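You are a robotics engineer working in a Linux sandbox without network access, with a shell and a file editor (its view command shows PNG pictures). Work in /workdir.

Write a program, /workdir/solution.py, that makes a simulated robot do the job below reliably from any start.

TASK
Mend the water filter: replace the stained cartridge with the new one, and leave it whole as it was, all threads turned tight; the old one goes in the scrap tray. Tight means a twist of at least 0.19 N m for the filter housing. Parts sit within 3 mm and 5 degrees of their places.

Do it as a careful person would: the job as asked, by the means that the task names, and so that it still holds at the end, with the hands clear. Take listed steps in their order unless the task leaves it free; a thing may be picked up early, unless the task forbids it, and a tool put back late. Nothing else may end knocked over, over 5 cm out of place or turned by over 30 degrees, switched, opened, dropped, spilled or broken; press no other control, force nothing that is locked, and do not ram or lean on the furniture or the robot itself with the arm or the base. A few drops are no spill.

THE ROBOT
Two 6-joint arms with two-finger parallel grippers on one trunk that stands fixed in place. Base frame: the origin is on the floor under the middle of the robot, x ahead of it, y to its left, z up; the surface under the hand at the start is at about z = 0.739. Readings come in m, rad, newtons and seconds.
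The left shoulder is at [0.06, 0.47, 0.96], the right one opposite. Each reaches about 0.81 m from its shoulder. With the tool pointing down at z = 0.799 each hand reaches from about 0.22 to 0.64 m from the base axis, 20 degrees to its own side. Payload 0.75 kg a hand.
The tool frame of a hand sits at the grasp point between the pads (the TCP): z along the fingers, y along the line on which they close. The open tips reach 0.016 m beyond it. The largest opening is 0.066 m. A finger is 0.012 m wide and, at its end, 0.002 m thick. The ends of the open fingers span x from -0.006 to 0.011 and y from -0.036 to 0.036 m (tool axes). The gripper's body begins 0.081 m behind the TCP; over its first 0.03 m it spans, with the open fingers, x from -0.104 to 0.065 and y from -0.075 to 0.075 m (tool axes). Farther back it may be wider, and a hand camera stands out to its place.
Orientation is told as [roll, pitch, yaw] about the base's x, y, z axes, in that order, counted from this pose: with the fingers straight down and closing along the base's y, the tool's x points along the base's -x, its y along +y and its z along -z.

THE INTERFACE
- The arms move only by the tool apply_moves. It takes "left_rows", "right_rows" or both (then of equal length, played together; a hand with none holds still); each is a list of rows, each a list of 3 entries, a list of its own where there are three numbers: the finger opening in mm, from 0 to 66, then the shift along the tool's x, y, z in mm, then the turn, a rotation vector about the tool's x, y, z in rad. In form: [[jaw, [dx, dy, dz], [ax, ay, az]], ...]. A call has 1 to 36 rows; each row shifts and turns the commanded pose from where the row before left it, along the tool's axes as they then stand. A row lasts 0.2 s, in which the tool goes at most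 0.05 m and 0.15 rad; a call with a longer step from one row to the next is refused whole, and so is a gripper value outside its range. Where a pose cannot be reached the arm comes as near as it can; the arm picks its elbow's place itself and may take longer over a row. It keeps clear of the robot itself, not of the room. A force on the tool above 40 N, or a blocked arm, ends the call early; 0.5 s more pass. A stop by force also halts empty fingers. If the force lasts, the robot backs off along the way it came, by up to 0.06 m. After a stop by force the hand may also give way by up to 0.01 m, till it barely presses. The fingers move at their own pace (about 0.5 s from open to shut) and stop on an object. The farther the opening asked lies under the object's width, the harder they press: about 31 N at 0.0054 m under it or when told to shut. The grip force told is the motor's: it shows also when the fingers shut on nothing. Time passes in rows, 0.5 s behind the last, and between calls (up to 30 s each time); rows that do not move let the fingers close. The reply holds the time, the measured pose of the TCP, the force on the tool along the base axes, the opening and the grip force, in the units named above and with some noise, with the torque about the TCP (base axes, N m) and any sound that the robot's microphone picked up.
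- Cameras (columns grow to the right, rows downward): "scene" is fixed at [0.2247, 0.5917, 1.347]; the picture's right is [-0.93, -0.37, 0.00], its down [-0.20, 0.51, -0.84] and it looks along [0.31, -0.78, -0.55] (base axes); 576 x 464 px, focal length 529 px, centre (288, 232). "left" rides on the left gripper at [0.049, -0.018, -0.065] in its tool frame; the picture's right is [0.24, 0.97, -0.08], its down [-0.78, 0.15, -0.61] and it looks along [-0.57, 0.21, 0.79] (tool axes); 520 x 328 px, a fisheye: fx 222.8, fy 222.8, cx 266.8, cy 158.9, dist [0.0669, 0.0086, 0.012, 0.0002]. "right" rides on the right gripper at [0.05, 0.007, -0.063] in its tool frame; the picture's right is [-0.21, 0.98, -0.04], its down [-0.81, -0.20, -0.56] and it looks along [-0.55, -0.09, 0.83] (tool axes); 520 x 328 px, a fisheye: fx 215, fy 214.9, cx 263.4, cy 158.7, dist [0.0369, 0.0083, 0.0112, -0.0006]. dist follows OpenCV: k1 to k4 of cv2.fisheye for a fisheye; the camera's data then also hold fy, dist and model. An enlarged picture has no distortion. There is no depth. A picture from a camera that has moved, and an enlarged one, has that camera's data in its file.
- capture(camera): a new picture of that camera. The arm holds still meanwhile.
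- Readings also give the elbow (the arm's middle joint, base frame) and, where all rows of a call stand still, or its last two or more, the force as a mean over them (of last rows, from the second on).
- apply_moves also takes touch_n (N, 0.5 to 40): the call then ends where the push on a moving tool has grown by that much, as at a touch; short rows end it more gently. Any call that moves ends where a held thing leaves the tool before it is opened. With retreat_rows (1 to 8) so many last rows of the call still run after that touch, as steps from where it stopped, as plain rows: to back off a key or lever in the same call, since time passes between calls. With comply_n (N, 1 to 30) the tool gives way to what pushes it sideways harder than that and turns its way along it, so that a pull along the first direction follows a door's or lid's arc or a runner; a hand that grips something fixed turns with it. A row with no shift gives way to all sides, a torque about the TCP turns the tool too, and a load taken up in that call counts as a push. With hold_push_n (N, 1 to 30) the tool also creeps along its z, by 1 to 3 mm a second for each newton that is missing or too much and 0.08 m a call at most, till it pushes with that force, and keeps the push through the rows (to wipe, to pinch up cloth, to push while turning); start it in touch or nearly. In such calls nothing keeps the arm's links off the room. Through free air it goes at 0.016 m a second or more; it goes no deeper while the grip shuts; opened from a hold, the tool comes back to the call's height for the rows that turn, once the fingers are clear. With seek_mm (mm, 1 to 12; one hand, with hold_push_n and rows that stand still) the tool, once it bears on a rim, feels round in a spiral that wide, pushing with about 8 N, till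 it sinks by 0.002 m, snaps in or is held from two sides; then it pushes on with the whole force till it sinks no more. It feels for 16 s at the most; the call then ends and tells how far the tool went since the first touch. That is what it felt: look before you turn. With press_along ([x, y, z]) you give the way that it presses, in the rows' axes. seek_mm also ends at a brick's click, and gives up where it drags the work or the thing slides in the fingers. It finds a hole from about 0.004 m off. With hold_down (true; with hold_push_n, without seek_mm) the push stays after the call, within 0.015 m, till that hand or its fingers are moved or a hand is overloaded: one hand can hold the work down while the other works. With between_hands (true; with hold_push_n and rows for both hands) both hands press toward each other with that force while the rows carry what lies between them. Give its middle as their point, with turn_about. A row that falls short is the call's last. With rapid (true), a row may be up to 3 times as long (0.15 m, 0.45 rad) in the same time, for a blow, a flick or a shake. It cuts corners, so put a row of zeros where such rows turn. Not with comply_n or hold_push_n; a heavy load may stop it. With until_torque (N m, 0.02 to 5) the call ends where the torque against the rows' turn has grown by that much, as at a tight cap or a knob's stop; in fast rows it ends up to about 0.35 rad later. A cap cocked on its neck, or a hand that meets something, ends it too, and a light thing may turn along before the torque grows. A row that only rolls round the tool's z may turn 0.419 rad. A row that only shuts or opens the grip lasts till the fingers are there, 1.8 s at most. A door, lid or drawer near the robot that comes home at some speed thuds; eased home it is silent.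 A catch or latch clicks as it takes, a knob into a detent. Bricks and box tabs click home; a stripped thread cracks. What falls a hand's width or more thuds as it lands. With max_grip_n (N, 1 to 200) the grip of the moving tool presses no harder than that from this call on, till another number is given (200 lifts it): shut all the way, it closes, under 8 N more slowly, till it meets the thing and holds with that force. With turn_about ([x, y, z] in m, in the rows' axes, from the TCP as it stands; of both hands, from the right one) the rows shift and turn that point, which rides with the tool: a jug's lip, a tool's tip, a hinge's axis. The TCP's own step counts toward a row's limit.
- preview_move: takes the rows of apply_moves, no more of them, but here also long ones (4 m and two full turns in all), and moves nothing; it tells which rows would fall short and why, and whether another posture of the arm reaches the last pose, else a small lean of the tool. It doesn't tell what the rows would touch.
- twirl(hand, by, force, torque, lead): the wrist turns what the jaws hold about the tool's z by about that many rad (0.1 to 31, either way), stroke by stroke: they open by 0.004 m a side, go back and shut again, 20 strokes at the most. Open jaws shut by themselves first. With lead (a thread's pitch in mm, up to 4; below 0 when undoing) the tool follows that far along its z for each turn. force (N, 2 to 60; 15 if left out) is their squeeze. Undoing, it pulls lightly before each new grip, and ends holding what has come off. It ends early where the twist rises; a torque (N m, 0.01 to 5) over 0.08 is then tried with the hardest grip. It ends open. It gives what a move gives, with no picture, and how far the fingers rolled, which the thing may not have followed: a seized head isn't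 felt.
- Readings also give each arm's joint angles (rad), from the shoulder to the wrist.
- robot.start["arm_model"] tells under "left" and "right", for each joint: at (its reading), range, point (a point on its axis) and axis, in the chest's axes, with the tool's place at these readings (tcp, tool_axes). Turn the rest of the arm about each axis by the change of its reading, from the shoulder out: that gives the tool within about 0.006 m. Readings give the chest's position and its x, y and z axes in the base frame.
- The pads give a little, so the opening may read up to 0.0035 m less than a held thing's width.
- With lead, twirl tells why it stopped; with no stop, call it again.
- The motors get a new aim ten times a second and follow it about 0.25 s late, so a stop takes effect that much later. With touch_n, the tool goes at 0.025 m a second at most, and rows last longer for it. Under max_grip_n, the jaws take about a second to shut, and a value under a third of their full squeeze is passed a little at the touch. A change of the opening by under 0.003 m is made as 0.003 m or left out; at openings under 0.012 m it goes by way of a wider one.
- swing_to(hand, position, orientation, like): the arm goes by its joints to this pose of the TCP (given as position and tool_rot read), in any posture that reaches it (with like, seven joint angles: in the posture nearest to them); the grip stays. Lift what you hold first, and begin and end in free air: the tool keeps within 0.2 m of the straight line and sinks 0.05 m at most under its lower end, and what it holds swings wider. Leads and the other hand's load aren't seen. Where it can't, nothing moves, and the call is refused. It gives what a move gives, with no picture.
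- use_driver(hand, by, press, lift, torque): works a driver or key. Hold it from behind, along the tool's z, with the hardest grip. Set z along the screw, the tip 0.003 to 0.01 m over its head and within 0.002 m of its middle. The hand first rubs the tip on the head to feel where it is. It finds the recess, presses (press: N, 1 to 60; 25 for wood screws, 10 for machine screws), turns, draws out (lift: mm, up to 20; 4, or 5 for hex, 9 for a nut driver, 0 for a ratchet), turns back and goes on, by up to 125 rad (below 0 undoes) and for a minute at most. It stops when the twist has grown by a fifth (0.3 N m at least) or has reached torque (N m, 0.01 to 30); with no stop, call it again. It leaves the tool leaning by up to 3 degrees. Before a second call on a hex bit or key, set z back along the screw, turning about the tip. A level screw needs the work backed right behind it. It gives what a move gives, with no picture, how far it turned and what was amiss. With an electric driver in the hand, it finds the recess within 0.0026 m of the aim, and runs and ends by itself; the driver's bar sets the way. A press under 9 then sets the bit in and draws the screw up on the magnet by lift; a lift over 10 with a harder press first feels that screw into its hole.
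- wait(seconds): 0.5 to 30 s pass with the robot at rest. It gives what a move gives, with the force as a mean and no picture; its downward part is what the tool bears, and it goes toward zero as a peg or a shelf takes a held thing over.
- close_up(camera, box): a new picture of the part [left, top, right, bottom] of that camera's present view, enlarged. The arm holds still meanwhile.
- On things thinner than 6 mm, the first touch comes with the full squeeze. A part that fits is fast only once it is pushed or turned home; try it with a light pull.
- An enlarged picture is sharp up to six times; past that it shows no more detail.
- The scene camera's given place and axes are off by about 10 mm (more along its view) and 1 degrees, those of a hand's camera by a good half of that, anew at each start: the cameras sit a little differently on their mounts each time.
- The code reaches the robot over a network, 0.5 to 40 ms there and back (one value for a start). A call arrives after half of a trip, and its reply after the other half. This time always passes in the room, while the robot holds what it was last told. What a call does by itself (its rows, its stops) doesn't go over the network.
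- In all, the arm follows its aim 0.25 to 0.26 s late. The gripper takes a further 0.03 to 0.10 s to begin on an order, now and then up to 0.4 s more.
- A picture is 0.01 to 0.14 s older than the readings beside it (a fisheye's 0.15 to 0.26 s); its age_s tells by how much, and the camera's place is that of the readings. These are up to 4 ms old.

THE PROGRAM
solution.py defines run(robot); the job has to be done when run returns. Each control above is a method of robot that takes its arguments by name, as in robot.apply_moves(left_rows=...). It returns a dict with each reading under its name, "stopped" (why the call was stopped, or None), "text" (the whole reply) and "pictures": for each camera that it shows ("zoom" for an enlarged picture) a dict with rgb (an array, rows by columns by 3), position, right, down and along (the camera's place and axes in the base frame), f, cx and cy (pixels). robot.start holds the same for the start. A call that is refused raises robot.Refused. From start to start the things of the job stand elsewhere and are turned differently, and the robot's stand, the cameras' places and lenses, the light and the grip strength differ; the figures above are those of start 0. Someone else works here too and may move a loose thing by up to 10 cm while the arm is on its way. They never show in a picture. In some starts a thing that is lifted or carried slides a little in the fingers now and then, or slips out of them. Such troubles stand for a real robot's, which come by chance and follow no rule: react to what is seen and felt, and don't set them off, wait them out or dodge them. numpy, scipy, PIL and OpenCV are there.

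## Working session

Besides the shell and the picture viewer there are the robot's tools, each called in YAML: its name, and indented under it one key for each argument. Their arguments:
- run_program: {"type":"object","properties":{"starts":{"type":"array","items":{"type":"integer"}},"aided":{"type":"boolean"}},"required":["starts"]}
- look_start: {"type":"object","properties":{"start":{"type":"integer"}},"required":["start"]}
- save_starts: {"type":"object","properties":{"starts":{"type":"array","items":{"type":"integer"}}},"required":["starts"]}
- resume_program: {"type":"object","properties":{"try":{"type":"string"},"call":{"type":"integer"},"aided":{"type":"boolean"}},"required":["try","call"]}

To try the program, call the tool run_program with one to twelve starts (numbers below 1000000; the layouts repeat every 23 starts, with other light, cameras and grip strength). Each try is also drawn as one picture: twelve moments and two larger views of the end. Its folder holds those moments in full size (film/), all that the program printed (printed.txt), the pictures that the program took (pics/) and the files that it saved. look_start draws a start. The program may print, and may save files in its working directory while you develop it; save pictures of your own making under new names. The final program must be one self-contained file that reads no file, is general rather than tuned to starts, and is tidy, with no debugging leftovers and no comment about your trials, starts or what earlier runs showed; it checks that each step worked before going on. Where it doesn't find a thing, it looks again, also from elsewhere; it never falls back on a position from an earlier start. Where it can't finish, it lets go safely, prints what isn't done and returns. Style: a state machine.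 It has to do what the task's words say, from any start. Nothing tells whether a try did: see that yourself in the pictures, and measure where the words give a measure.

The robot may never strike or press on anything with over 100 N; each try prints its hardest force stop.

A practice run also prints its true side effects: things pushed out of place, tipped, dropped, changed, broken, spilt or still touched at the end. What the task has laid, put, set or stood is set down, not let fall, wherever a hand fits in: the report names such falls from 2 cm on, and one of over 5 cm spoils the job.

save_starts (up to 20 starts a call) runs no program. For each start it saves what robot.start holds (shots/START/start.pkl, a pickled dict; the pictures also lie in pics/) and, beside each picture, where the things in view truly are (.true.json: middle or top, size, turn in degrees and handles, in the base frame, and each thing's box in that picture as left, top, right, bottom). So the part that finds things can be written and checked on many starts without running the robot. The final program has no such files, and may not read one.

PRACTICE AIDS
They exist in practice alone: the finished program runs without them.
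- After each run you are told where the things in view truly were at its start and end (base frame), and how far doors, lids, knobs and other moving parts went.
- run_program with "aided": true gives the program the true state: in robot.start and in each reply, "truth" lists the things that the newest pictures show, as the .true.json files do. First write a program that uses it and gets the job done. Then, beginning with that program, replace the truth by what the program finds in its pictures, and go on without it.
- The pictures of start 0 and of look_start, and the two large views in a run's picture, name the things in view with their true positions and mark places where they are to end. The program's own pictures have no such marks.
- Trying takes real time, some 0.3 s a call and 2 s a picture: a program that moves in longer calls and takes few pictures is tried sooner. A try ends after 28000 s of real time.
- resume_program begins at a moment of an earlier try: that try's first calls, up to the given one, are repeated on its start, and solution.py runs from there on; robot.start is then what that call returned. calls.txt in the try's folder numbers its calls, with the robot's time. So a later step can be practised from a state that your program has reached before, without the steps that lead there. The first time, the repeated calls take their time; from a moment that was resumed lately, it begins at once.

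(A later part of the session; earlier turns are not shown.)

run_program:
  starts: [380,381,382,383,384,385,386,387,388,389,390,391]
  aided: false

```text
start 380: the program ran to its end; ended at 650 s after 486 calls; force stops 0; side effects: none; picture: runs/061_start380/film.png
truly, at the start (base frame, m): new cartridge middle [0.424, -0.122, 0.801], turned -37.0 degrees; centring cap middle [0.437, 0.039, 0.897], turned -97.0 degrees; filter housing middle [0.437, 0.039, 0.848], turned -97.0 degrees; stained cartridge middle [0.437, 0.039, 0.836], turned -97.0 degrees; scrap top [0.555, 0.314, 0.747], turned -95.0 degrees; water filter middle [0.454, 0.101, 0.845], turned -97.0 degrees; scrap tray middle [0.555, 0.314, 0.76], turned -95.0 degrees
truly, at the end (base frame, m): new cartridge middle [0.436, 0.036, 0.836], turned -11.0 degrees; centring cap middle [0.436, 0.036, 0.897], turned -97.0 degrees; filter housing middle [0.436, 0.036, 0.849], turned 40.0 degrees; stained cartridge middle [0.548, 0.311, 0.769], turned -5.0 degrees; scrap top [0.555, 0.314, 0.747], turned -95.0 degrees; water filter middle [0.454, 0.098, 0.845], turned -98.0 degrees; caddy shelf middle [0.461, -0.454, 0.761], turned -101.0 degrees; scrap tray middle [0.555, 0.314, 0.76], turned -95.0 degrees; sample bag middle [0.637, -0.415, 0.829]; top nut middle [0.417, 0.558, 0.752], turned -127.0 degrees
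The housing is tightened with 0.36 N m.
The filter is mended and the stained cartridge is in the scrap tray.

start 381: the program ran to its end; ended at 549 s after 418 calls; force stops 0; side effects: none; picture: runs/061_start381/film.png
truly, at the start (base frame, m): new cartridge middle [0.431, -0.383, 0.794], turned 180.0 degrees; filter housing middle [0.439, -0.157, 0.838], turned -79.0 degrees; stained cartridge middle [0.439, -0.157, 0.826], turned -79.0 degrees; scrap top [0.533, 0.082, 0.747], turned -84.0 degrees; water filter middle [0.436, -0.1, 0.835], turned -79.0 degrees; scrap tray middle [0.533, 0.082, 0.761], turned -84.0 degrees; top nut middle [0.467, 0.324, 0.752], turned -58.0 degrees
truly, at the end (base frame, m): new cartridge middle [0.44, -0.157, 0.826], turned -154.0 degrees; filter housing middle [0.44, -0.157, 0.838], turned -168.0 degrees; stained cartridge middle [0.528, 0.085, 0.766], turned -18.0 degrees; scrap top [0.533, 0.082, 0.747], turned -84.0 degrees; water filter middle [0.437, -0.1, 0.835], turned -79.0 degrees; crank grip middle [0.589, 0.361, 0.762], turned -45.0 degrees; scrap tray middle [0.533, 0.082, 0.761], turned -84.0 degrees; ring burr middle [0.523, 0.499, 0.753], turned -88.0 degrees
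The housing is tightened with 0.38 N m.
The filter is mended and the stained cartridge is in the scrap tray.

start 382: the program ran to its end; ended at 651 s after 507 calls; force stops 0; side effects: none; picture: runs/061_start382/film.png
truly, at the start (base frame, m): new cartridge middle [0.437, -0.206, 0.794], turned -137.0 degrees; filter housing middle [0.444, -0.082, 0.841], turned -71.0 degrees; stained cartridge middle [0.444, -0.082, 0.828], turned -71.0 degrees; scrap top [0.55, 0.221, 0.743], turned -89.0 degrees; water filter middle [0.433, -0.021, 0.838], turned -71.0 degrees; scrap tray middle [0.55, 0.221, 0.756], turned -89.0 degrees
truly, at the end (base frame, m): new cartridge middle [0.444, -0.082, 0.828], turned -131.0 degrees; filter housing middle [0.444, -0.082, 0.841], turned 126.0 degrees; stained cartridge middle [0.549, 0.22, 0.763], turned 2.0 degrees; scrap top [0.55, 0.221, 0.743], turned -89.0 degrees; water filter middle [0.433, -0.022, 0.838], turned -71.0 degrees; scrap tray middle [0.55, 0.221, 0.756], turned -89.0 degrees; top nut middle [0.509, 0.483, 0.749], turned -72.0 degrees; thrust collar middle [0.388, 0.542, 0.745], turned -131.0 degrees
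The housing is tightened with 0.37 N m.
The filter is mended and the stained cartridge is in the scrap tray.

start 383: the program ran to its end; ended at 610 s after 458 calls; force stops 0; side effects: none; picture: runs/061_start383/film.png
truly, at the start (base frame, m): new cartridge middle [0.453, -0.202, 0.804], turned -14.0 degrees; filter housing middle [0.473, -0.092, 0.851], turned -88.0 degrees; stained cartridge middle [0.473, -0.092, 0.838], turned -88.0 degrees; scrap top [0.545, 0.198, 0.753], turned -75.0 degrees; water filter middle [0.479, -0.031, 0.848], turned -88.0 degrees; scrap tray middle [0.545, 0.198, 0.767], turned -75.0 degrees; sample bag middle [0.555, -0.519, 0.836]; leaflet middle [0.753, -0.154, 0.89], turned -87.0 degrees
truly, at the end (base frame, m): new cartridge middle [0.476, -0.093, 0.838], turned -5.0 degrees; filter housing middle [0.476, -0.093, 0.851], turned -10.0 degrees; stained cartridge middle [0.535, 0.194, 0.773], turned -8.0 degrees; scrap top [0.545, 0.198, 0.753], turned -75.0 degrees; water filter middle [0.481, -0.031, 0.848], turned -86.0 degrees; scrap tray middle [0.545, 0.198, 0.767], turned -75.0 degrees; sample bag middle [0.555, -0.519, 0.836]; top nut middle [0.567, 0.444, 0.759], turned -113.0 degrees
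The housing is tightened with 0.38 N m.
The filter is mended and the stained cartridge is in the scrap tray.

start 384: the program ran to its end; ended at 658 s after 530 calls; force stops 0; side effects: none; picture: runs/061_start384/film.png
truly, at the start (base frame, m): new cartridge middle [0.399, -0.185, 0.796], turned 73.0 degrees; centring cap middle [0.491, -0.088, 0.892], turned -82.0 degrees; filter housing middle [0.491, -0.088, 0.844], turned -82.0 degrees; stained cartridge middle [0.491, -0.088, 0.831], turned -82.0 degrees; scrap top [0.556, 0.204, 0.743], turned -85.0 degrees; water filter middle [0.491, -0.024, 0.841], turned -82.0 degrees; scrap tray middle [0.556, 0.204, 0.757], turned -85.0 degrees
truly, at the end (base frame, m): new cartridge middle [0.487, -0.091, 0.831], turned 72.0 degrees; centring cap middle [0.488, -0.091, 0.892], turned -80.0 degrees; filter housing middle [0.487, -0.091, 0.844], turned 73.0 degrees; stained cartridge middle [0.554, 0.203, 0.764], turned 7.0 degrees; scrap top [0.556, 0.204, 0.743], turned -85.0 degrees; water filter middle [0.49, -0.027, 0.841], turned -84.0 degrees; scrap tray middle [0.556, 0.204, 0.757], turned -85.0 degrees
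The housing is tightened with 0.36 N m.
The filter is mended and the stained cartridge is in the scrap tray.

start 385: the program ran to its end; ended at 607 s after 458 calls; force stops 0; side effects: none; picture: runs/061_start385/film.png
truly, at the start (base frame, m): new cartridge middle [0.475, -0.279, 0.786], turned 143.0 degrees; filter housing middle [0.502, -0.115, 0.831], turned -79.0 degrees; stained cartridge middle [0.502, -0.115, 0.819], turned -79.0 degrees; scrap top [0.545, 0.166, 0.735], turned -104.0 degrees; water filter middle [0.498, -0.055, 0.828], turned -79.0 degrees; scrap tray middle [0.545, 0.166, 0.749], turned -104.0 degrees
truly, at the end (base frame, m): new cartridge middle [0.502, -0.115, 0.819], turned 162.0 degrees; filter housing middle [0.502, -0.115, 0.831], turned 65.0 degrees; stained cartridge middle [0.54, 0.166, 0.756], turned -14.0 degrees; scrap top [0.545, 0.166, 0.735], turned -104.0 degrees; top nut middle [0.489, 0.408, 0.741], turned -114.0 degrees; water filter middle [0.498, -0.055, 0.828], turned -79.0 degrees; scrap tray middle [0.545, 0.166, 0.749], turned -104.0 degrees; thrust collar middle [0.515, 0.465, 0.737], turned -99.0 degrees
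The housing is tightened with 0.37 N m.
The filter is mended and the stained cartridge is in the scrap tray.

start 386: the program ran to its end; ended at 574 s after 443 calls; force stops 0; side effects: none; picture: runs/061_start386/film.png
truly, at the start (base frame, m): new cartridge middle [0.525, -0.204, 0.784], turned -63.0 degrees; filter housing middle [0.423, -0.045, 0.827], turned -101.0 degrees; stained cartridge middle [0.423, -0.045, 0.816], turned -101.0 degrees; scrap top [0.486, 0.235, 0.738], turned -90.0 degrees; water filter middle [0.441, 0.009, 0.824], turned -101.0 degrees; scrap tray middle [0.486, 0.235, 0.752], turned -90.0 degrees
truly, at the end (base frame, m): new cartridge middle [0.423, -0.045, 0.816], turned -42.0 degrees; filter housing middle [0.423, -0.045, 0.827], turned 103.0 degrees; stained cartridge middle [0.477, 0.233, 0.757], turned 0.0 degrees; scrap top [0.486, 0.235, 0.738], turned -90.0 degrees; scrap tray middle [0.486, 0.235, 0.752], turned -90.0 degrees; water filter middle [0.441, 0.009, 0.824], turned -101.0 degrees
The housing is tightened with 0.36 N m.
The filter is mended and the stained cartridge is in the scrap tray.

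start 387: the program ran to its end; ended at 559 s after 434 calls; force stops 0; side effects: none; picture: runs/061_start387/film.png
truly, at the start (base frame, m): new cartridge middle [0.263, -0.251, 0.799], turned 154.0 degrees; filter housing middle [0.393, -0.081, 0.845], turned -82.0 degrees; stained cartridge middle [0.393, -0.081, 0.833], turned -82.0 degrees; scrap top [0.524, 0.176, 0.748], turned -96.0 degrees; water filter middle [0.393, -0.02, 0.842], turned -82.0 degrees; scrap tray middle [0.524, 0.176, 0.761], turned -96.0 degrees; leaflet middle [0.701, -0.021, 0.87], turned -91.0 degrees
truly, at the end (base frame, m): new cartridge middle [0.394, -0.081, 0.833], turned 156.0 degrees; filter housing middle [0.393, -0.081, 0.845], turned -100.0 degrees; stained cartridge middle [0.518, 0.175, 0.768], turned -5.0 degrees; scrap top [0.524, 0.176, 0.748], turned -96.0 degrees; water filter middle [0.393, -0.02, 0.842], turned -82.0 degrees; scrap tray middle [0.524, 0.176, 0.761], turned -96.0 degrees; top nut middle [0.492, 0.421, 0.754], turned -138.0 degrees; thrust collar middle [0.434, 0.48, 0.75], turned -82.0 degrees; crank grip middle [0.501, 0.497, 0.762], turned -131.0 degrees
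The housing is tightened with 0.36 N m.
The filter is mended and the stained cartridge is in the scrap tray.

start 388: the program ran to its end; ended at 587 s after 434 calls; force stops 0; side effects: none; picture: runs/061_start388/film.png
truly, at the start (base frame, m): new cartridge middle [0.483, -0.271, 0.791], turned 133.0 degrees; filter housing middle [0.463, -0.091, 0.834], turned -85.0 degrees; stained cartridge middle [0.463, -0.091, 0.823], turned -85.0 degrees; scrap top [0.656, 0.144, 0.743], turned -99.0 degrees; water filter middle [0.466, -0.033, 0.831], turned -85.0 degrees
truly, at the end (base frame, m): new cartridge middle [0.463, -0.091, 0.823], turned 150.0 degrees; filter housing middle [0.463, -0.091, 0.834], turned 71.0 degrees; stained cartridge middle [0.658, 0.144, 0.763], turned -7.0 degrees; scrap top [0.644, 0.148, 0.743], turned -99.0 degrees; water filter middle [0.467, -0.033, 0.831], turned -85.0 degrees; top nut middle [0.478, 0.441, 0.749], turned -85.0 degrees; thrust collar middle [0.471, 0.518, 0.745], turned -51.0 degrees
The housing is tightened with 0.37 N m.
The filter is mended and the stained cartridge is in the scrap tray.

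start 389: the program ran to its end; ended at 630 s after 480 calls; force stops 0; side effects: none; picture: runs/061_start389/film.png
truly, at the start (base frame, m): new cartridge middle [0.48, -0.218, 0.803], turned 75.0 degrees; filter housing middle [0.48, -0.077, 0.852], turned -85.0 degrees; stained cartridge middle [0.48, -0.077, 0.839], turned -85.0 degrees; scrap top [0.574, 0.235, 0.749], turned -102.0 degrees; caddy shelf middle [0.435, -0.582, 0.765], turned -81.0 degrees; water filter middle [0.483, -0.012, 0.849], turned -85.0 degrees; sample bag middle [0.663, -0.682, 0.821]
truly, at the end (base frame, m): new cartridge middle [0.477, -0.079, 0.839], turned 35.0 degrees; filter housing middle [0.477, -0.079, 0.852], turned 86.0 degrees; stained cartridge middle [0.574, 0.233, 0.77], turned -12.0 degrees; scrap top [0.574, 0.235, 0.749], turned -102.0 degrees; water filter middle [0.482, -0.015, 0.849], turned -86.0 degrees; scrap tray middle [0.574, 0.235, 0.763], turned -102.0 degrees; top nut middle [0.515, 0.48, 0.754], turned -128.0 degrees
The housing is tightened with 0.36 N m.
The filter is mended and the stained cartridge is in the scrap tray.

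start 390: the program ran to its end; ended at 568 s after 432 calls; force stops 0; side effects: none; picture: runs/061_start390/film.png
truly, at the start (base frame, m): new cartridge middle [0.422, -0.23, 0.8], turned 57.0 degrees; filter housing middle [0.417, -0.072, 0.846], turned -70.0 degrees; stained cartridge middle [0.417, -0.072, 0.834], turned -70.0 degrees; scrap top [0.442, 0.202, 0.748], turned -66.0 degrees; water filter middle [0.403, -0.011, 0.843], turned -70.0 degrees; scrap tray middle [0.442, 0.202, 0.762], turned -66.0 degrees; leaflet middle [0.706, -0.148, 0.887], turned -98.0 degrees
truly, at the end (base frame, m): new cartridge middle [0.417, -0.071, 0.834], turned 71.0 degrees; centring cap middle [0.416, -0.071, 0.893], turned -70.0 degrees; filter housing middle [0.417, -0.072, 0.846], turned -105.0 degrees; stained cartridge middle [0.459, 0.209, 0.769], turned 24.0 degrees; scrap top [0.442, 0.202, 0.748], turned -66.0 degrees; scrap tray middle [0.442, 0.202, 0.762], turned -66.0 degrees; water filter middle [0.403, -0.011, 0.843], turned -70.0 degrees; top nut middle [0.428, 0.506, 0.754], turned -92.0 degrees
The housing is tightened with 0.37 N m.
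The filter is mended and the stained cartridge is in the scrap tray.

start 391: the program ran to its end; ended at 592 s after 445 calls; force stops 0; side effects: none; picture: runs/061_start391/film.png
truly, at the start (base frame, m): new cartridge middle [0.537, -0.31, 0.793], turned -6.0 degrees; centring cap middle [0.458, -0.142, 0.882], turned -104.0 degrees; filter housing middle [0.458, -0.142, 0.838], turned -104.0 degrees; stained cartridge middle [0.458, -0.142, 0.826], turned -104.0 degrees; scrap top [0.566, 0.132, 0.743], turned -92.0 degrees; water filter middle [0.481, -0.087, 0.835], turned -104.0 degrees; scrap tray middle [0.566, 0.132, 0.757], turned -92.0 degrees
truly, at the end (base frame, m): new cartridge middle [0.458, -0.142, 0.826], turned 15.0 degrees; centring cap middle [0.458, -0.142, 0.882], turned -107.0 degrees; filter housing middle [0.458, -0.142, 0.838], turned 138.0 degrees; stained cartridge middle [0.568, 0.132, 0.763], turned -1.0 degrees; scrap top [0.566, 0.132, 0.743], turned -92.0 degrees; water filter middle [0.481, -0.087, 0.835], turned -104.0 degrees; top nut middle [0.442, 0.423, 0.749], turned -125.0 degrees; scrap tray middle [0.566, 0.132, 0.757], turned -92.0 degrees; thrust collar middle [0.504, 0.472, 0.745], turned -133.0 degrees; ring burr middle [0.433, 0.535, 0.75], turned -41.0 degrees
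The housing is tightened with 0.36 N m.
The filter is mended and the stained cartridge is in the scrap tray.
```

run_program:
  starts: [392,393,394,395,396,397,398,399,400,401,402]
  aided: false

```text
start 392: the program ran to its end; ended at 630 s after 474 calls; force stops 0; side effects: none; picture: runs/062_start392/film.png
truly, at the start (base frame, m): new cartridge middle [0.459, -0.2, 0.796], turned -101.0 degrees; filter housing middle [0.463, -0.072, 0.842], turned -92.0 degrees; stained cartridge middle [0.463, -0.072, 0.83], turned -92.0 degrees; scrap top [0.447, 0.217, 0.746], turned -90.0 degrees; water filter middle [0.474, -0.012, 0.839], turned -92.0 degrees; scrap tray middle [0.447, 0.217, 0.76], turned -90.0 degrees
truly, at the end (base frame, m): new cartridge middle [0.465, -0.074, 0.83], turned -87.0 degrees; filter housing middle [0.465, -0.074, 0.842], turned 89.0 degrees; stained cartridge middle [0.436, 0.212, 0.766], turned 0.0 degrees; scrap top [0.447, 0.217, 0.746], turned -90.0 degrees; scrap tray middle [0.447, 0.217, 0.76], turned -90.0 degrees; top nut middle [0.439, 0.468, 0.751], turned -78.0 degrees; water filter middle [0.475, -0.013, 0.839], turned -91.0 degrees; thrust collar middle [0.45, 0.539, 0.747], turned -39.0 degrees
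The housing is tightened with 0.39 N m.
The filter is mended and the stained cartridge is in the scrap tray.

start 393: the program ran to its end; ended at 585 s after 451 calls; force stops 0; side effects: none; picture: runs/062_start393/film.png
truly, at the start (base frame, m): new cartridge middle [0.56, -0.259, 0.79], turned -85.0 degrees; filter housing middle [0.45, -0.116, 0.835], turned -67.0 degrees; stained cartridge middle [0.45, -0.116, 0.823], turned -67.0 degrees; scrap top [0.432, 0.159, 0.741], turned -95.0 degrees; water filter middle [0.434, -0.058, 0.832], turned -67.0 degrees; scrap tray middle [0.432, 0.159, 0.755], turned -95.0 degrees; sample bag middle [0.561, -0.531, 0.816]; leaflet middle [0.747, -0.154, 0.872], turned -87.0 degrees
truly, at the end (base frame, m): new cartridge middle [0.45, -0.116, 0.823], turned -65.0 degrees; filter housing middle [0.45, -0.116, 0.835], turned 85.0 degrees; stained cartridge middle [0.427, 0.157, 0.761], turned -5.0 degrees; scrap top [0.432, 0.159, 0.741], turned -95.0 degrees; top nut middle [0.378, 0.392, 0.746], turned -107.0 degrees; scrap tray middle [0.432, 0.159, 0.755], turned -95.0 degrees; water filter middle [0.434, -0.058, 0.832], turned -67.0 degrees; crank grip middle [0.428, 0.457, 0.756], turned -120.0 degrees; thrust collar middle [0.354, 0.514, 0.742], turned -145.0 degrees
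The housing is tightened with 0.37 N m.
The filter is mended and the stained cartridge is in the scrap tray.

start 394: the program ran to its end; ended at 592 s after 447 calls; force stops 0; side effects: none; picture: runs/062_start394/film.png
truly, at the start (base frame, m): new cartridge middle [0.281, -0.221, 0.786], turned -78.0 degrees; filter housing middle [0.371, -0.132, 0.831], turned -92.0 degrees; stained cartridge middle [0.371, -0.132, 0.819], turned -92.0 degrees; scrap top [0.489, 0.16, 0.737], turned -81.0 degrees; water filter middle [0.381, -0.073, 0.828], turned -92.0 degrees; leaflet middle [0.613, -0.211, 0.858], turned -88.0 degrees; scrap tray middle [0.489, 0.16, 0.751], turned -81.0 degrees; sample bag middle [0.481, -0.574, 0.821]
truly, at the end (base frame, m): new cartridge middle [0.371, -0.132, 0.819], turned -80.0 degrees; filter housing middle [0.371, -0.132, 0.831], turned -126.0 degrees; stained cartridge middle [0.48, 0.155, 0.757], turned 10.0 degrees; scrap top [0.489, 0.16, 0.737], turned -81.0 degrees; water filter middle [0.381, -0.073, 0.828], turned -92.0 degrees; scrap tray middle [0.489, 0.16, 0.751], turned -81.0 degrees; leaflet middle [0.613, -0.211, 0.858], turned -88.0 degrees; top nut middle [0.456, 0.4, 0.741], turned -82.0 degrees; thrust collar middle [0.378, 0.448, 0.738], turned -84.0 degrees; crank grip middle [0.5, 0.492, 0.752], turned -98.0 degrees; sample bag middle [0.481, -0.574, 0.821]
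The housing is tightened with 0.42 N m.
The filter is mended and the stained cartridge is in the scrap tray.

start 395: the program ran to its end; ended at 595 s after 453 calls; force stops 0; side effects: none; picture: runs/062_start395/film.png
truly, at the start (base frame, m): new cartridge middle [0.551, -0.317, 0.797], turned -87.0 degrees; filter housing middle [0.43, -0.136, 0.847], turned -104.0 degrees; stained cartridge middle [0.43, -0.136, 0.833], turned -104.0 degrees; scrap top [0.546, 0.155, 0.742], turned -92.0 degrees; water filter middle [0.455, -0.074, 0.843], turned -104.0 degrees; scrap tray middle [0.546, 0.155, 0.756], turned -92.0 degrees
truly, at the end (base frame, m): new cartridge middle [0.43, -0.136, 0.833], turned -58.0 degrees; filter housing middle [0.43, -0.136, 0.847], turned 169.0 degrees; stained cartridge middle [0.539, 0.155, 0.764], turned -2.0 degrees; scrap top [0.546, 0.155, 0.742], turned -92.0 degrees; water filter middle [0.455, -0.074, 0.843], turned -104.0 degrees; scrap tray middle [0.546, 0.155, 0.756], turned -92.0 degrees; thrust collar middle [0.475, 0.477, 0.743], turned -125.0 degrees
The housing is tightened with 0.36 N m.
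The filter is mended and the stained cartridge is in the scrap tray.

start 396: the program ran to its end; ended at 590 s after 454 calls; force stops 0; side effects: none; picture: runs/062_start396/film.png
truly, at the start (base frame, m): new cartridge middle [0.459, -0.221, 0.79], turned 56.0 degrees; centring cap middle [0.382, -0.095, 0.888], turned -102.0 degrees; filter housing middle [0.382, -0.095, 0.839], turned -102.0 degrees; stained cartridge middle [0.382, -0.095, 0.826], turned -102.0 degrees; scrap top [0.443, 0.188, 0.735], turned -79.0 degrees; water filter middle [0.405, -0.033, 0.835], turned -102.0 degrees; scrap tray middle [0.443, 0.188, 0.748], turned -79.0 degrees; leaflet middle [0.666, 0.066, 0.866], turned -93.0 degrees; sample bag middle [0.568, -0.5, 0.818]
truly, at the end (base frame, m): new cartridge middle [0.383, -0.094, 0.826], turned 73.0 degrees; centring cap middle [0.382, -0.094, 0.888], turned -101.0 degrees; filter housing middle [0.383, -0.095, 0.839], turned 83.0 degrees; stained cartridge middle [0.436, 0.184, 0.757], turned 11.0 degrees; scrap top [0.443, 0.188, 0.735], turned -79.0 degrees; scrap tray middle [0.443, 0.188, 0.748], turned -79.0 degrees; water filter middle [0.405, -0.033, 0.835], turned -102.0 degrees; top nut middle [0.324, 0.479, 0.741], turned -67.0 degrees; thrust collar middle [0.321, 0.538, 0.737], turned -76.0 degrees; sample bag middle [0.568, -0.5, 0.818]
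The housing is tightened with 0.36 N m.
The filter is mended and the stained cartridge is in the scrap tray.

start 397: the program ran to its end; ended at 585 s after 458 calls; force stops 0; side effects: none; picture: runs/062_start397/film.png
truly, at the start (base frame, m): new cartridge middle [0.42, -0.335, 0.789], turned -47.0 degrees; centring cap middle [0.458, -0.097, 0.879], turned -90.0 degrees; filter housing middle [0.458, -0.097, 0.834], turned -90.0 degrees; stained cartridge middle [0.458, -0.097, 0.822], turned -90.0 degrees; scrap top [0.62, 0.22, 0.74], turned -95.0 degrees; sample bag middle [0.597, -0.535, 0.817]; water filter middle [0.466, -0.038, 0.831], turned -90.0 degrees; leaflet middle [0.7, -0.127, 0.863], turned -76.0 degrees
truly, at the end (base frame, m): new cartridge middle [0.458, -0.097, 0.822], turned -25.0 degrees; centring cap middle [0.458, -0.097, 0.879], turned -83.0 degrees; filter housing middle [0.458, -0.097, 0.834], turned 159.0 degrees; stained cartridge middle [0.612, 0.211, 0.76], turned -5.0 degrees; scrap top [0.62, 0.22, 0.74], turned -95.0 degrees; water filter middle [0.466, -0.038, 0.831], turned -90.0 degrees
The housing is tightened with 0.38 N m.
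The filter is mended and the stained cartridge is in the scrap tray.

start 398: the program ran to its end; ended at 586 s after 454 calls; force stops 0; side effects: none; picture: runs/062_start398/film.png
truly, at the start (base frame, m): new cartridge middle [0.457, -0.209, 0.792], turned 117.0 degrees; filter housing middle [0.414, -0.119, 0.836], turned -86.0 degrees; stained cartridge middle [0.414, -0.119, 0.824], turned -86.0 degrees; scrap top [0.497, 0.196, 0.744], turned -82.0 degrees; water filter middle [0.417, -0.06, 0.833], turned -86.0 degrees; scrap tray middle [0.497, 0.196, 0.758], turned -82.0 degrees; leaflet middle [0.717, 0.037, 0.882], turned -83.0 degrees; top nut middle [0.438, 0.416, 0.749], turned -59.0 degrees
truly, at the end (base frame, m): new cartridge middle [0.414, -0.119, 0.824], turned 128.0 degrees; filter housing middle [0.413, -0.119, 0.836], turned -174.0 degrees; stained cartridge middle [0.491, 0.191, 0.764], turned 7.0 degrees; scrap top [0.497, 0.196, 0.744], turned -82.0 degrees; water filter middle [0.417, -0.06, 0.833], turned -86.0 degrees; scrap tray middle [0.497, 0.196, 0.758], turned -82.0 degrees; top nut middle [0.438, 0.416, 0.749], turned -59.0 degrees; thrust collar middle [0.413, 0.509, 0.745], turned -60.0 degrees; crank grip middle [0.489, 0.497, 0.758], turned -96.0 degrees
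The housing is tightened with 0.36 N m.
The filter is mended and the stained cartridge is in the scrap tray.

start 399: the program ran to its end; ended at 588 s after 451 calls; force stops 0; side effects: none; picture: runs/062_start399/film.png
truly, at the start (base frame, m): new cartridge middle [0.425, -0.164, 0.782], turned -61.0 degrees; filter housing middle [0.426, -0.069, 0.825], turned -107.0 degrees; stained cartridge middle [0.426, -0.069, 0.814], turned -107.0 degrees; scrap top [0.539, 0.22, 0.734], turned -95.0 degrees; water filter middle [0.451, -0.017, 0.822], turned -107.0 degrees; scrap tray middle [0.539, 0.22, 0.748], turned -95.0 degrees; sample bag middle [0.62, -0.496, 0.814]; leaflet middle [0.727, 0.033, 0.863], turned -88.0 degrees; caddy shelf middle [0.394, -0.573, 0.748], turned -107.0 degrees
truly, at the end (base frame, m): new cartridge middle [0.426, -0.069, 0.814], turned -54.0 degrees; filter housing middle [0.426, -0.069, 0.825], turned -176.0 degrees; stained cartridge middle [0.538, 0.223, 0.753], turned -5.0 degrees; scrap top [0.539, 0.22, 0.734], turned -95.0 degrees; scrap tray middle [0.539, 0.22, 0.748], turned -95.0 degrees; water filter middle [0.45, -0.017, 0.822], turned -107.0 degrees; top nut middle [0.425, 0.493, 0.74], turned -91.0 degrees
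The housing is tightened with 0.36 N m.
The filter is mended and the stained cartridge is in the scrap tray.

start 400: the program ran to its end; ended at 593 s after 447 calls; force stops 0; side effects: none; picture: runs/062_start400/film.png
truly, at the start (base frame, m): new cartridge middle [0.44, -0.335, 0.794], turned 145.0 degrees; filter housing middle [0.447, -0.127, 0.839], turned -110.0 degrees; stained cartridge middle [0.447, -0.127, 0.827], turned -110.0 degrees; scrap top [0.628, 0.116, 0.744], turned -100.0 degrees; water filter middle [0.475, -0.074, 0.836], turned -110.0 degrees; scrap tray middle [0.628, 0.116, 0.757], turned -100.0 degrees
truly, at the end (base frame, m): new cartridge middle [0.445, -0.128, 0.827], turned 169.0 degrees; filter housing middle [0.445, -0.128, 0.839], turned 112.0 degrees; stained cartridge middle [0.619, 0.115, 0.764], turned -10.0 degrees; scrap top [0.623, 0.118, 0.744], turned -100.0 degrees; water filter middle [0.474, -0.075, 0.836], turned -111.0 degrees; thrust collar middle [0.48, 0.457, 0.745], turned -79.0 degrees
The housing is tightened with 0.41 N m.
The filter is mended and the stained cartridge is in the scrap tray.

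start 401: the program ran to its end; ended at 598 s after 466 calls; force stops 0; side effects: none; picture: runs/062_start401/film.png
truly, at the start (base frame, m): new cartridge middle [0.284, -0.213, 0.808], turned 32.0 degrees; centring cap middle [0.431, -0.064, 0.907], turned -99.0 degrees; filter housing middle [0.431, -0.064, 0.858], turned -99.0 degrees; stained cartridge middle [0.431, -0.064, 0.845], turned -99.0 degrees; scrap top [0.56, 0.241, 0.753], turned -102.0 degrees; water filter middle [0.45, -0.001, 0.854], turned -99.0 degrees; leaflet middle [0.722, -0.092, 0.875], turned -90.0 degrees
truly, at the end (base frame, m): new cartridge middle [0.431, -0.065, 0.845], turned 30.0 degrees; centring cap middle [0.431, -0.065, 0.907], turned -98.0 degrees; filter housing middle [0.431, -0.065, 0.858], turned -118.0 degrees; stained cartridge middle [0.557, 0.24, 0.774], turned -11.0 degrees; scrap top [0.56, 0.241, 0.753], turned -102.0 degrees; water filter middle [0.45, -0.002, 0.854], turned -99.0 degrees; scrap tray middle [0.56, 0.241, 0.766], turned -102.0 degrees; thrust collar middle [0.402, 0.515, 0.755], turned -44.0 degrees; top nut middle [0.46, 0.528, 0.759], turned -44.0 degrees
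The housing is tightened with 0.38 N m.
The filter is mended and the stained cartridge is in the scrap tray.

start 402: the program ran to its end; ended at 614 s after 469 calls; force stops 0; side effects: none; picture: runs/062_start402/film.png
truly, at the start (base frame, m): new cartridge middle [0.482, -0.308, 0.79], turned 85.0 degrees; filter housing middle [0.434, -0.108, 0.836], turned -100.0 degrees; stained cartridge middle [0.434, -0.108, 0.824], turned -100.0 degrees; scrap top [0.529, 0.176, 0.74], turned -83.0 degrees; water filter middle [0.452, -0.049, 0.833], turned -100.0 degrees; scrap tray middle [0.529, 0.176, 0.753], turned -83.0 degrees; leaflet middle [0.752, -0.119, 0.872], turned -89.0 degrees
truly, at the end (base frame, m): new cartridge middle [0.434, -0.108, 0.824], turned 108.0 degrees; filter housing middle [0.434, -0.108, 0.836], turned 4.0 degrees; stained cartridge middle [0.513, 0.173, 0.76], turned 7.0 degrees; scrap top [0.529, 0.176, 0.74], turned -83.0 degrees; scrap tray middle [0.529, 0.176, 0.753], turned -83.0 degrees; water filter middle [0.452, -0.049, 0.833], turned -100.0 degrees; top nut middle [0.468, 0.424, 0.746], turned -122.0 degrees; thrust collar middle [0.462, 0.515, 0.742], turned -46.0 degrees
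The housing is tightened with 0.36 N m.
The filter is mended and the stained cartridge is in the scrap tray.
```

```bash
cd /workdir && python - <<'E'
import glob,cv2,numpy as np
fs=sorted(glob.glob('runs/06[12]_start*/film.png'))
T=[]
for f in fs:
    im=cv2.imread(f)[400:600,996:1244]; im=cv2.resize(im,(310,250)); im=(255*(im/255.)**.7).astype(np.uint8)
    cv2.putText(im,f[14:17],(4,18),0,.6,(0,255,255),2); T.append(im)
T.append(np.zeros_like(T[0]))
cv2.imwrite('/tmp/a.png',np.vstack([np.hstack(T[k:k+6]) for k in range(0,24,6)]))
E
```

```text
(no output)
```

View /tmp/a.png

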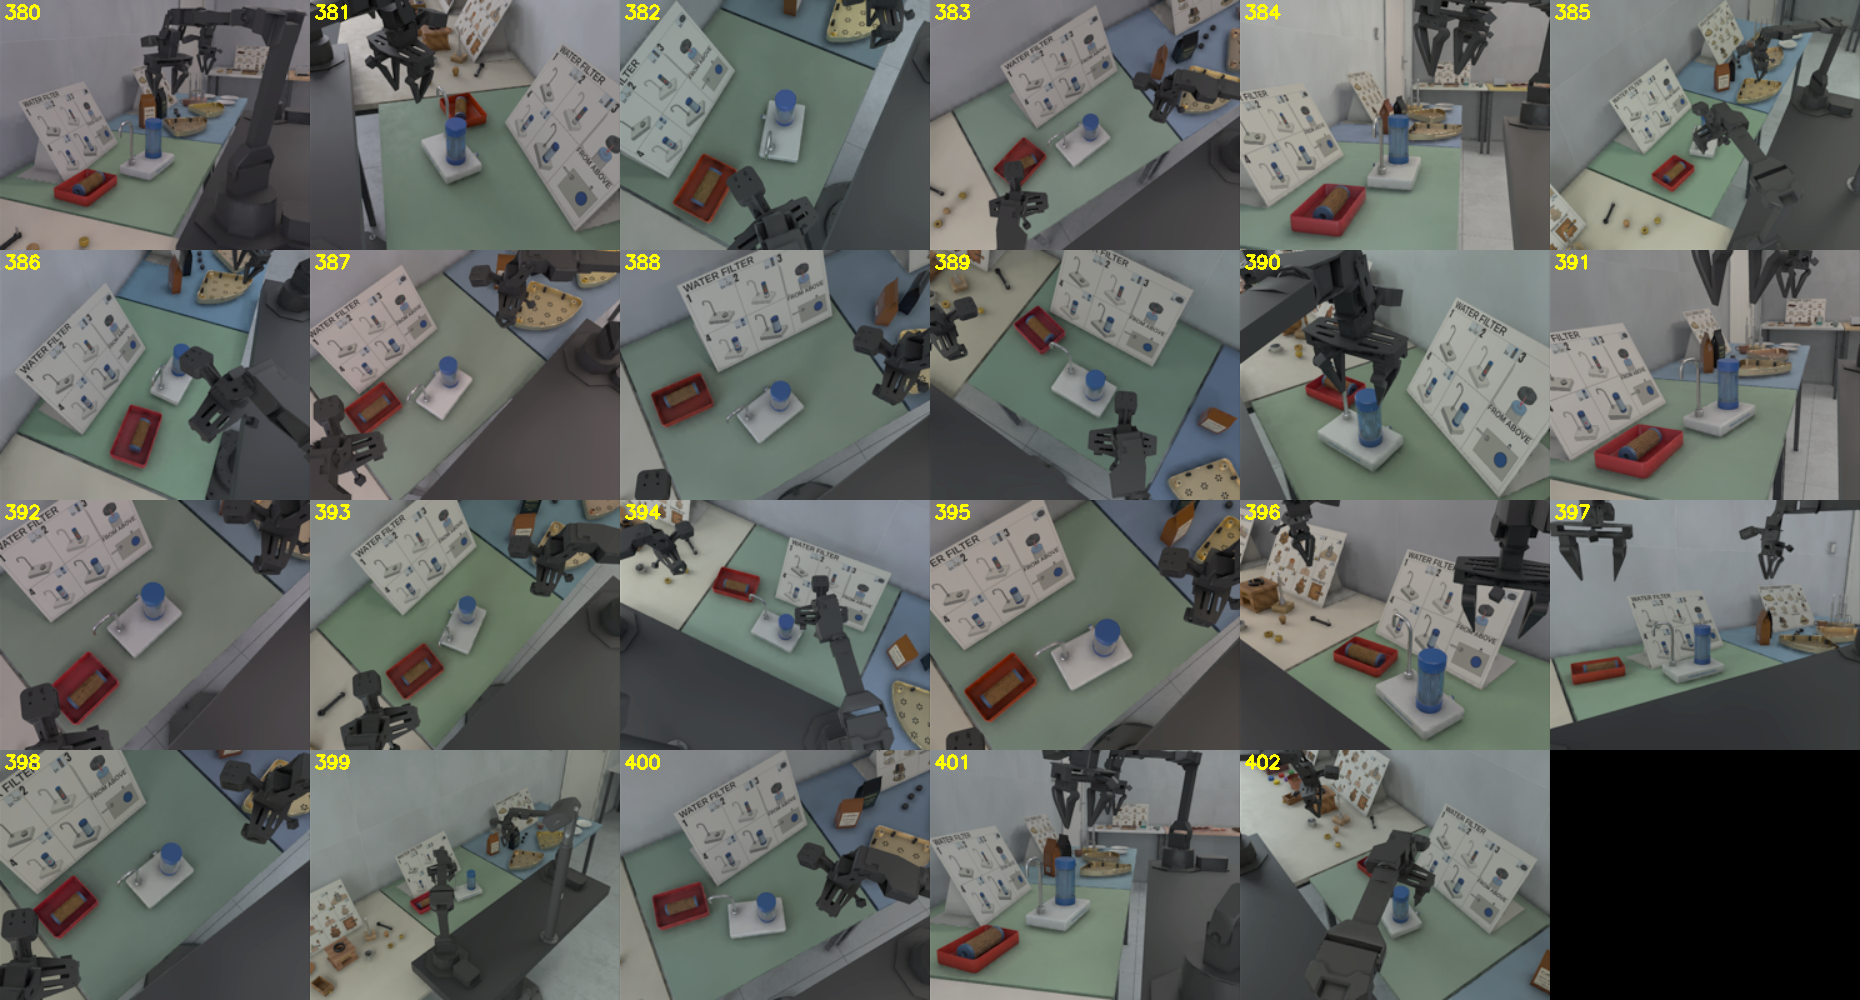

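run_program:
  starts: [403,404,405,406,407,408,409,410,411,412,413,414]
  aided: false

```text
start 403: the program ran to its end; ended at 715 s after 540 calls; force stops 0; side effects: none; picture: runs/063_start403/film.png
truly, at the start (base frame, m): new cartridge middle [0.424, -0.122, 0.801], turned -37.0 degrees; filter housing middle [0.437, 0.039, 0.848], turned -97.0 degrees; stained cartridge middle [0.437, 0.039, 0.836], turned -97.0 degrees; scrap top [0.555, 0.314, 0.747], turned -95.0 degrees; water filter middle [0.454, 0.101, 0.845], turned -97.0 degrees; scrap tray middle [0.555, 0.314, 0.76], turned -95.0 degrees
truly, at the end (base frame, m): new cartridge middle [0.428, 0.038, 0.836], turned -14.0 degrees; filter housing middle [0.428, 0.038, 0.849], turned 40.0 degrees; stained cartridge middle [0.543, 0.314, 0.768], turned -5.0 degrees; scrap top [0.555, 0.314, 0.747], turned -95.0 degrees; water filter middle [0.448, 0.098, 0.845], turned -100.0 degrees; caddy shelf middle [0.461, -0.454, 0.761], turned -101.0 degrees; scrap tray middle [0.555, 0.314, 0.76], turned -95.0 degrees; sample bag middle [0.637, -0.415, 0.829]; top nut middle [0.417, 0.558, 0.752], turned -127.0 degrees
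take_cap: the centring cap is not in the right hand
The housing is tightened with 0.38 N m.
The filter is mended and the stained cartridge is in the scrap tray.

start 404: the program ran to its end; ended at 582 s after 448 calls; force stops 0; side effects: none; picture: runs/063_start404/film.png
truly, at the start (base frame, m): new cartridge middle [0.431, -0.383, 0.794], turned 180.0 degrees; filter housing middle [0.439, -0.157, 0.838], turned -79.0 degrees; stained cartridge middle [0.439, -0.157, 0.826], turned -79.0 degrees; scrap top [0.533, 0.082, 0.747], turned -84.0 degrees; water filter middle [0.436, -0.1, 0.835], turned -79.0 degrees; scrap tray middle [0.533, 0.082, 0.761], turned -84.0 degrees
truly, at the end (base frame, m): new cartridge middle [0.439, -0.157, 0.826], turned -154.0 degrees; filter housing middle [0.439, -0.157, 0.838], turned -168.0 degrees; stained cartridge middle [0.521, 0.081, 0.766], turned -17.0 degrees; scrap top [0.533, 0.082, 0.747], turned -84.0 degrees; water filter middle [0.436, -0.1, 0.835], turned -79.0 degrees; top nut middle [0.467, 0.324, 0.752], turned -58.0 degrees; thrust collar middle [0.478, 0.424, 0.748], turned -83.0 degrees; scrap tray middle [0.533, 0.082, 0.761], turned -84.0 degrees; ring burr middle [0.522, 0.499, 0.753], turned -88.0 degrees
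The housing is tightened with 0.37 N m.
The filter is mended and the stained cartridge is in the scrap tray.

start 405: the program ran to its end; ended at 600 s after 468 calls; force stops 0; side effects: none; picture: runs/063_start405/film.png
truly, at the start (base frame, m): new cartridge middle [0.437, -0.206, 0.794], turned -137.0 degrees; filter housing middle [0.444, -0.082, 0.841], turned -71.0 degrees; stained cartridge middle [0.444, -0.082, 0.828], turned -71.0 degrees; scrap top [0.55, 0.221, 0.743], turned -89.0 degrees; water filter middle [0.433, -0.021, 0.838], turned -71.0 degrees; scrap tray middle [0.55, 0.221, 0.756], turned -89.0 degrees
truly, at the end (base frame, m): new cartridge middle [0.444, -0.082, 0.828], turned -127.0 degrees; filter housing middle [0.444, -0.082, 0.841], turned 125.0 degrees; stained cartridge middle [0.547, 0.219, 0.763], turned 1.0 degrees; scrap top [0.55, 0.221, 0.743], turned -89.0 degrees; water filter middle [0.433, -0.021, 0.838], turned -71.0 degrees; scrap tray middle [0.55, 0.221, 0.756], turned -89.0 degrees; top nut middle [0.509, 0.483, 0.749], turned -72.0 degrees; thrust collar middle [0.388, 0.542, 0.745], turned -131.0 degrees
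The housing is tightened with 0.37 N m.
The filter is mended and the stained cartridge is in the scrap tray.

start 406: the program ran to its end; ended at 675 s after 508 calls; force stops 0; side effects: none; picture: runs/063_start406/film.png
truly, at the start (base frame, m): new cartridge middle [0.453, -0.202, 0.804], turned -14.0 degrees; filter housing middle [0.473, -0.092, 0.851], turned -88.0 degrees; stained cartridge middle [0.473, -0.092, 0.838], turned -88.0 degrees; scrap top [0.545, 0.198, 0.753], turned -75.0 degrees; water filter middle [0.479, -0.031, 0.848], turned -88.0 degrees; scrap tray middle [0.545, 0.198, 0.767], turned -75.0 degrees
truly, at the end (base frame, m): new cartridge middle [0.473, -0.093, 0.838], turned -6.0 degrees; filter housing middle [0.473, -0.093, 0.851], turned -12.0 degrees; stained cartridge middle [0.542, 0.195, 0.774], turned 15.0 degrees; scrap top [0.545, 0.198, 0.753], turned -75.0 degrees; water filter middle [0.479, -0.031, 0.848], turned -88.0 degrees; scrap tray middle [0.545, 0.198, 0.767], turned -75.0 degrees; sample bag middle [0.555, -0.519, 0.836]; top nut middle [0.567, 0.444, 0.759], turned -113.0 degrees
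fit_cap: the centring cap is not seen where it was
The housing is tightened with 0.38 N m.
The filter is mended and the stained cartridge is in the scrap tray.

start 407: the program ran to its end; ended at 502 s after 366 calls; force stops 0; side effects: wf cover on the floor; picture: runs/063_start407/film.png
truly, at the start (base frame, m): new cartridge middle [0.399, -0.185, 0.796], turned 73.0 degrees; centring cap middle [0.491, -0.088, 0.892], turned -82.0 degrees; filter housing middle [0.491, -0.088, 0.844], turned -82.0 degrees; stained cartridge middle [0.491, -0.088, 0.831], turned -82.0 degrees; scrap top [0.556, 0.205, 0.743], turned -85.0 degrees; water filter middle [0.491, -0.024, 0.841], turned -82.0 degrees; scrap tray middle [0.556, 0.205, 0.757], turned -85.0 degrees
truly, at the end (base frame, m): new cartridge middle [0.399, -0.185, 0.796], turned 73.0 degrees; centring cap middle [0.297, -0.416, 0.011], turned 141.0 degrees; filter housing middle [0.542, -0.264, 0.808], turned 127.0 degrees; stained cartridge middle [0.48, -0.095, 0.832], turned -86.0 degrees; scrap top [0.556, 0.205, 0.743], turned -85.0 degrees; water filter middle [0.485, -0.03, 0.841], turned -86.0 degrees; scrap tray middle [0.556, 0.205, 0.757], turned -85.0 degrees; thrust collar middle [0.429, 0.527, 0.745], turned -109.0 degrees
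park: the centring cap met nothing to stand on
park: the centring cap met nothing to stand on
Not done: the filter is not closed tight over the new cartridge.
Not done: the stained cartridge is not in the scrap tray.
The stained cartridge is on the filter.
The new cartridge is standing on the table.
The centring cap is not found or out of reach.
The housing is standing on the table.

start 408: the program ran to its end; ended at 600 s after 459 calls; force stops 0; side effects: none; picture: runs/063_start408/film.png
truly, at the start (base frame, m): new cartridge middle [0.475, -0.279, 0.786], turned 143.0 degrees; filter housing middle [0.502, -0.115, 0.831], turned -79.0 degrees; stained cartridge middle [0.502, -0.115, 0.819], turned -79.0 degrees; scrap top [0.545, 0.166, 0.735], turned -104.0 degrees; water filter middle [0.498, -0.054, 0.828], turned -79.0 degrees; sample bag middle [0.596, -0.545, 0.817]; scrap tray middle [0.545, 0.166, 0.749], turned -104.0 degrees; caddy shelf middle [0.402, -0.595, 0.75], turned -126.0 degrees
truly, at the end (base frame, m): new cartridge middle [0.503, -0.115, 0.819], turned 158.0 degrees; filter housing middle [0.503, -0.115, 0.831], turned 81.0 degrees; stained cartridge middle [0.539, 0.164, 0.755], turned -14.0 degrees; scrap top [0.545, 0.166, 0.735], turned -104.0 degrees; scrap tray middle [0.545, 0.166, 0.749], turned -104.0 degrees; water filter middle [0.499, -0.054, 0.828], turned -78.0 degrees
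The housing is tightened with 0.37 N m.
The filter is mended and the stained cartridge is in the scrap tray.

start 409: the program ran to its end; ended at 579 s after 440 calls; force stops 0; side effects: none; picture: runs/063_start409/film.png
truly, at the start (base frame, m): new cartridge middle [0.525, -0.204, 0.784], turned -63.0 degrees; filter housing middle [0.423, -0.045, 0.827], turned -101.0 degrees; stained cartridge middle [0.423, -0.045, 0.816], turned -101.0 degrees; scrap top [0.486, 0.235, 0.738], turned -90.0 degrees; water filter middle [0.441, 0.009, 0.824], turned -101.0 degrees; scrap tray middle [0.486, 0.235, 0.752], turned -90.0 degrees; leaflet middle [0.716, 0.06, 0.866], turned -101.0 degrees
truly, at the end (base frame, m): new cartridge middle [0.423, -0.045, 0.816], turned -43.0 degrees; filter housing middle [0.423, -0.045, 0.827], turned 103.0 degrees; stained cartridge middle [0.474, 0.231, 0.757], turned 0.0 degrees; scrap top [0.486, 0.235, 0.738], turned -90.0 degrees; scrap tray middle [0.486, 0.235, 0.752], turned -90.0 degrees; water filter middle [0.441, 0.009, 0.824], turned -101.0 degrees
The housing is tightened with 0.37 N m.
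The filter is mended and the stained cartridge is in the scrap tray.

start 410: the program ran to its end; ended at 573 s after 438 calls; force stops 0; side effects: none; picture: runs/063_start410/film.png
truly, at the start (base frame, m): new cartridge middle [0.263, -0.251, 0.799], turned 154.0 degrees; filter housing middle [0.393, -0.081, 0.845], turned -82.0 degrees; stained cartridge middle [0.393, -0.081, 0.833], turned -82.0 degrees; scrap top [0.524, 0.176, 0.748], turned -96.0 degrees; water filter middle [0.393, -0.02, 0.842], turned -82.0 degrees; scrap tray middle [0.524, 0.176, 0.761], turned -96.0 degrees; leaflet middle [0.701, -0.021, 0.87], turned -91.0 degrees; sample bag middle [0.556, -0.577, 0.831]; caddy shelf middle [0.361, -0.599, 0.763], turned -118.0 degrees; top nut middle [0.492, 0.421, 0.754], turned -138.0 degrees
truly, at the end (base frame, m): new cartridge middle [0.394, -0.081, 0.833], turned 156.0 degrees; filter housing middle [0.394, -0.081, 0.845], turned -94.0 degrees; stained cartridge middle [0.519, 0.174, 0.768], turned -6.0 degrees; scrap top [0.524, 0.176, 0.748], turned -96.0 degrees; water filter middle [0.393, -0.02, 0.842], turned -82.0 degrees; scrap tray middle [0.524, 0.176, 0.761], turned -96.0 degrees; top nut middle [0.492, 0.421, 0.754], turned -138.0 degrees; thrust collar middle [0.434, 0.48, 0.75], turned -82.0 degrees; crank grip middle [0.501, 0.497, 0.762], turned -131.0 degrees
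The housing is tightened with 0.38 N m.
The filter is mended and the stained cartridge is in the scrap tray.

start 411: the program ran to its end; ended at 617 s after 469 calls; force stops 0; side effects: none; picture: runs/063_start411/film.png
truly, at the start (base frame, m): new cartridge middle [0.483, -0.271, 0.791], turned 133.0 degrees; centring cap middle [0.463, -0.091, 0.877], turned -85.0 degrees; filter housing middle [0.463, -0.091, 0.834], turned -85.0 degrees; stained cartridge middle [0.463, -0.091, 0.823], turned -85.0 degrees; scrap top [0.656, 0.144, 0.743], turned -99.0 degrees; water filter middle [0.466, -0.033, 0.831], turned -85.0 degrees; scrap tray middle [0.656, 0.144, 0.757], turned -99.0 degrees
truly, at the end (base frame, m): new cartridge middle [0.464, -0.091, 0.823], turned 150.0 degrees; centring cap middle [0.464, -0.09, 0.877], turned -83.0 degrees; filter housing middle [0.464, -0.091, 0.834], turned 68.0 degrees; stained cartridge middle [0.654, 0.144, 0.762], turned -9.0 degrees; scrap top [0.647, 0.146, 0.743], turned -99.0 degrees; water filter middle [0.467, -0.034, 0.831], turned -85.0 degrees; top nut middle [0.478, 0.441, 0.749], turned -85.0 degrees; thrust collar middle [0.471, 0.518, 0.745], turned -51.0 degrees
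The housing is tightened with 0.36 N m.
The filter is mended and the stained cartridge is in the scrap tray.

start 412: the program ran to its end; ended at 632 s after 479 calls; force stops 0; side effects: none; picture: runs/063_start412/film.png
truly, at the start (base frame, m): new cartridge middle [0.48, -0.218, 0.803], turned 75.0 degrees; filter housing middle [0.48, -0.077, 0.852], turned -85.0 degrees; stained cartridge middle [0.48, -0.077, 0.839], turned -85.0 degrees; scrap top [0.574, 0.234, 0.749], turned -102.0 degrees; water filter middle [0.483, -0.012, 0.849], turned -85.0 degrees; caddy shelf middle [0.434, -0.582, 0.765], turned -81.0 degrees; scrap tray middle [0.574, 0.234, 0.763], turned -102.0 degrees
truly, at the end (base frame, m): new cartridge middle [0.473, -0.082, 0.839], turned 87.0 degrees; filter housing middle [0.473, -0.082, 0.852], turned 88.0 degrees; stained cartridge middle [0.566, 0.237, 0.77], turned -12.0 degrees; scrap top [0.574, 0.234, 0.749], turned -102.0 degrees; water filter middle [0.48, -0.017, 0.849], turned -88.0 degrees; scrap tray middle [0.574, 0.234, 0.763], turned -102.0 degrees; top nut middle [0.515, 0.48, 0.754], turned -129.0 degrees
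The housing is tightened with 0.37 N m.
The filter is mended and the stained cartridge is in the scrap tray.

start 413: the program ran to its end; ended at 558 s after 433 calls; force stops 0; side effects: none; picture: runs/063_start413/film.png
truly, at the start (base frame, m): new cartridge middle [0.422, -0.23, 0.8], turned 57.0 degrees; filter housing middle [0.417, -0.072, 0.846], turned -70.0 degrees; stained cartridge middle [0.417, -0.072, 0.834], turned -70.0 degrees; scrap top [0.442, 0.202, 0.748], turned -66.0 degrees; water filter middle [0.403, -0.011, 0.843], turned -70.0 degrees; scrap tray middle [0.442, 0.202, 0.762], turned -66.0 degrees
truly, at the end (base frame, m): new cartridge middle [0.417, -0.072, 0.834], turned 72.0 degrees; filter housing middle [0.417, -0.072, 0.846], turned -106.0 degrees; stained cartridge middle [0.432, 0.203, 0.769], turned 0.0 degrees; scrap top [0.442, 0.202, 0.748], turned -66.0 degrees; scrap tray middle [0.442, 0.202, 0.762], turned -66.0 degrees; water filter middle [0.404, -0.011, 0.843], turned -70.0 degrees; top nut middle [0.428, 0.506, 0.754], turned -92.0 degrees
The housing is tightened with 0.37 N m.
The filter is mended and the stained cartridge is in the scrap tray.

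start 414: the program ran to its end; ended at 555 s after 431 calls; force stops 0; side effects: none; picture: runs/063_start414/film.png
truly, at the start (base frame, m): new cartridge middle [0.537, -0.31, 0.793], turned -6.0 degrees; filter housing middle [0.458, -0.142, 0.838], turned -104.0 degrees; stained cartridge middle [0.458, -0.142, 0.826], turned -104.0 degrees; scrap top [0.566, 0.132, 0.743], turned -92.0 degrees; water filter middle [0.481, -0.087, 0.835], turned -104.0 degrees; scrap tray middle [0.566, 0.132, 0.757], turned -92.0 degrees
truly, at the end (base frame, m): new cartridge middle [0.458, -0.142, 0.826], turned 15.0 degrees; filter housing middle [0.458, -0.142, 0.838], turned 139.0 degrees; stained cartridge middle [0.567, 0.132, 0.763], turned -2.0 degrees; scrap top [0.566, 0.132, 0.743], turned -92.0 degrees; water filter middle [0.481, -0.087, 0.835], turned -104.0 degrees; top nut middle [0.442, 0.423, 0.749], turned -125.0 degrees; scrap tray middle [0.566, 0.132, 0.757], turned -92.0 degrees; thrust collar middle [0.504, 0.472, 0.745], turned -133.0 degrees; ring burr middle [0.433, 0.535, 0.75], turned -41.0 degrees
The housing is tightened with 0.37 N m.
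The filter is mended and the stained cartridge is in the scrap tray.
```

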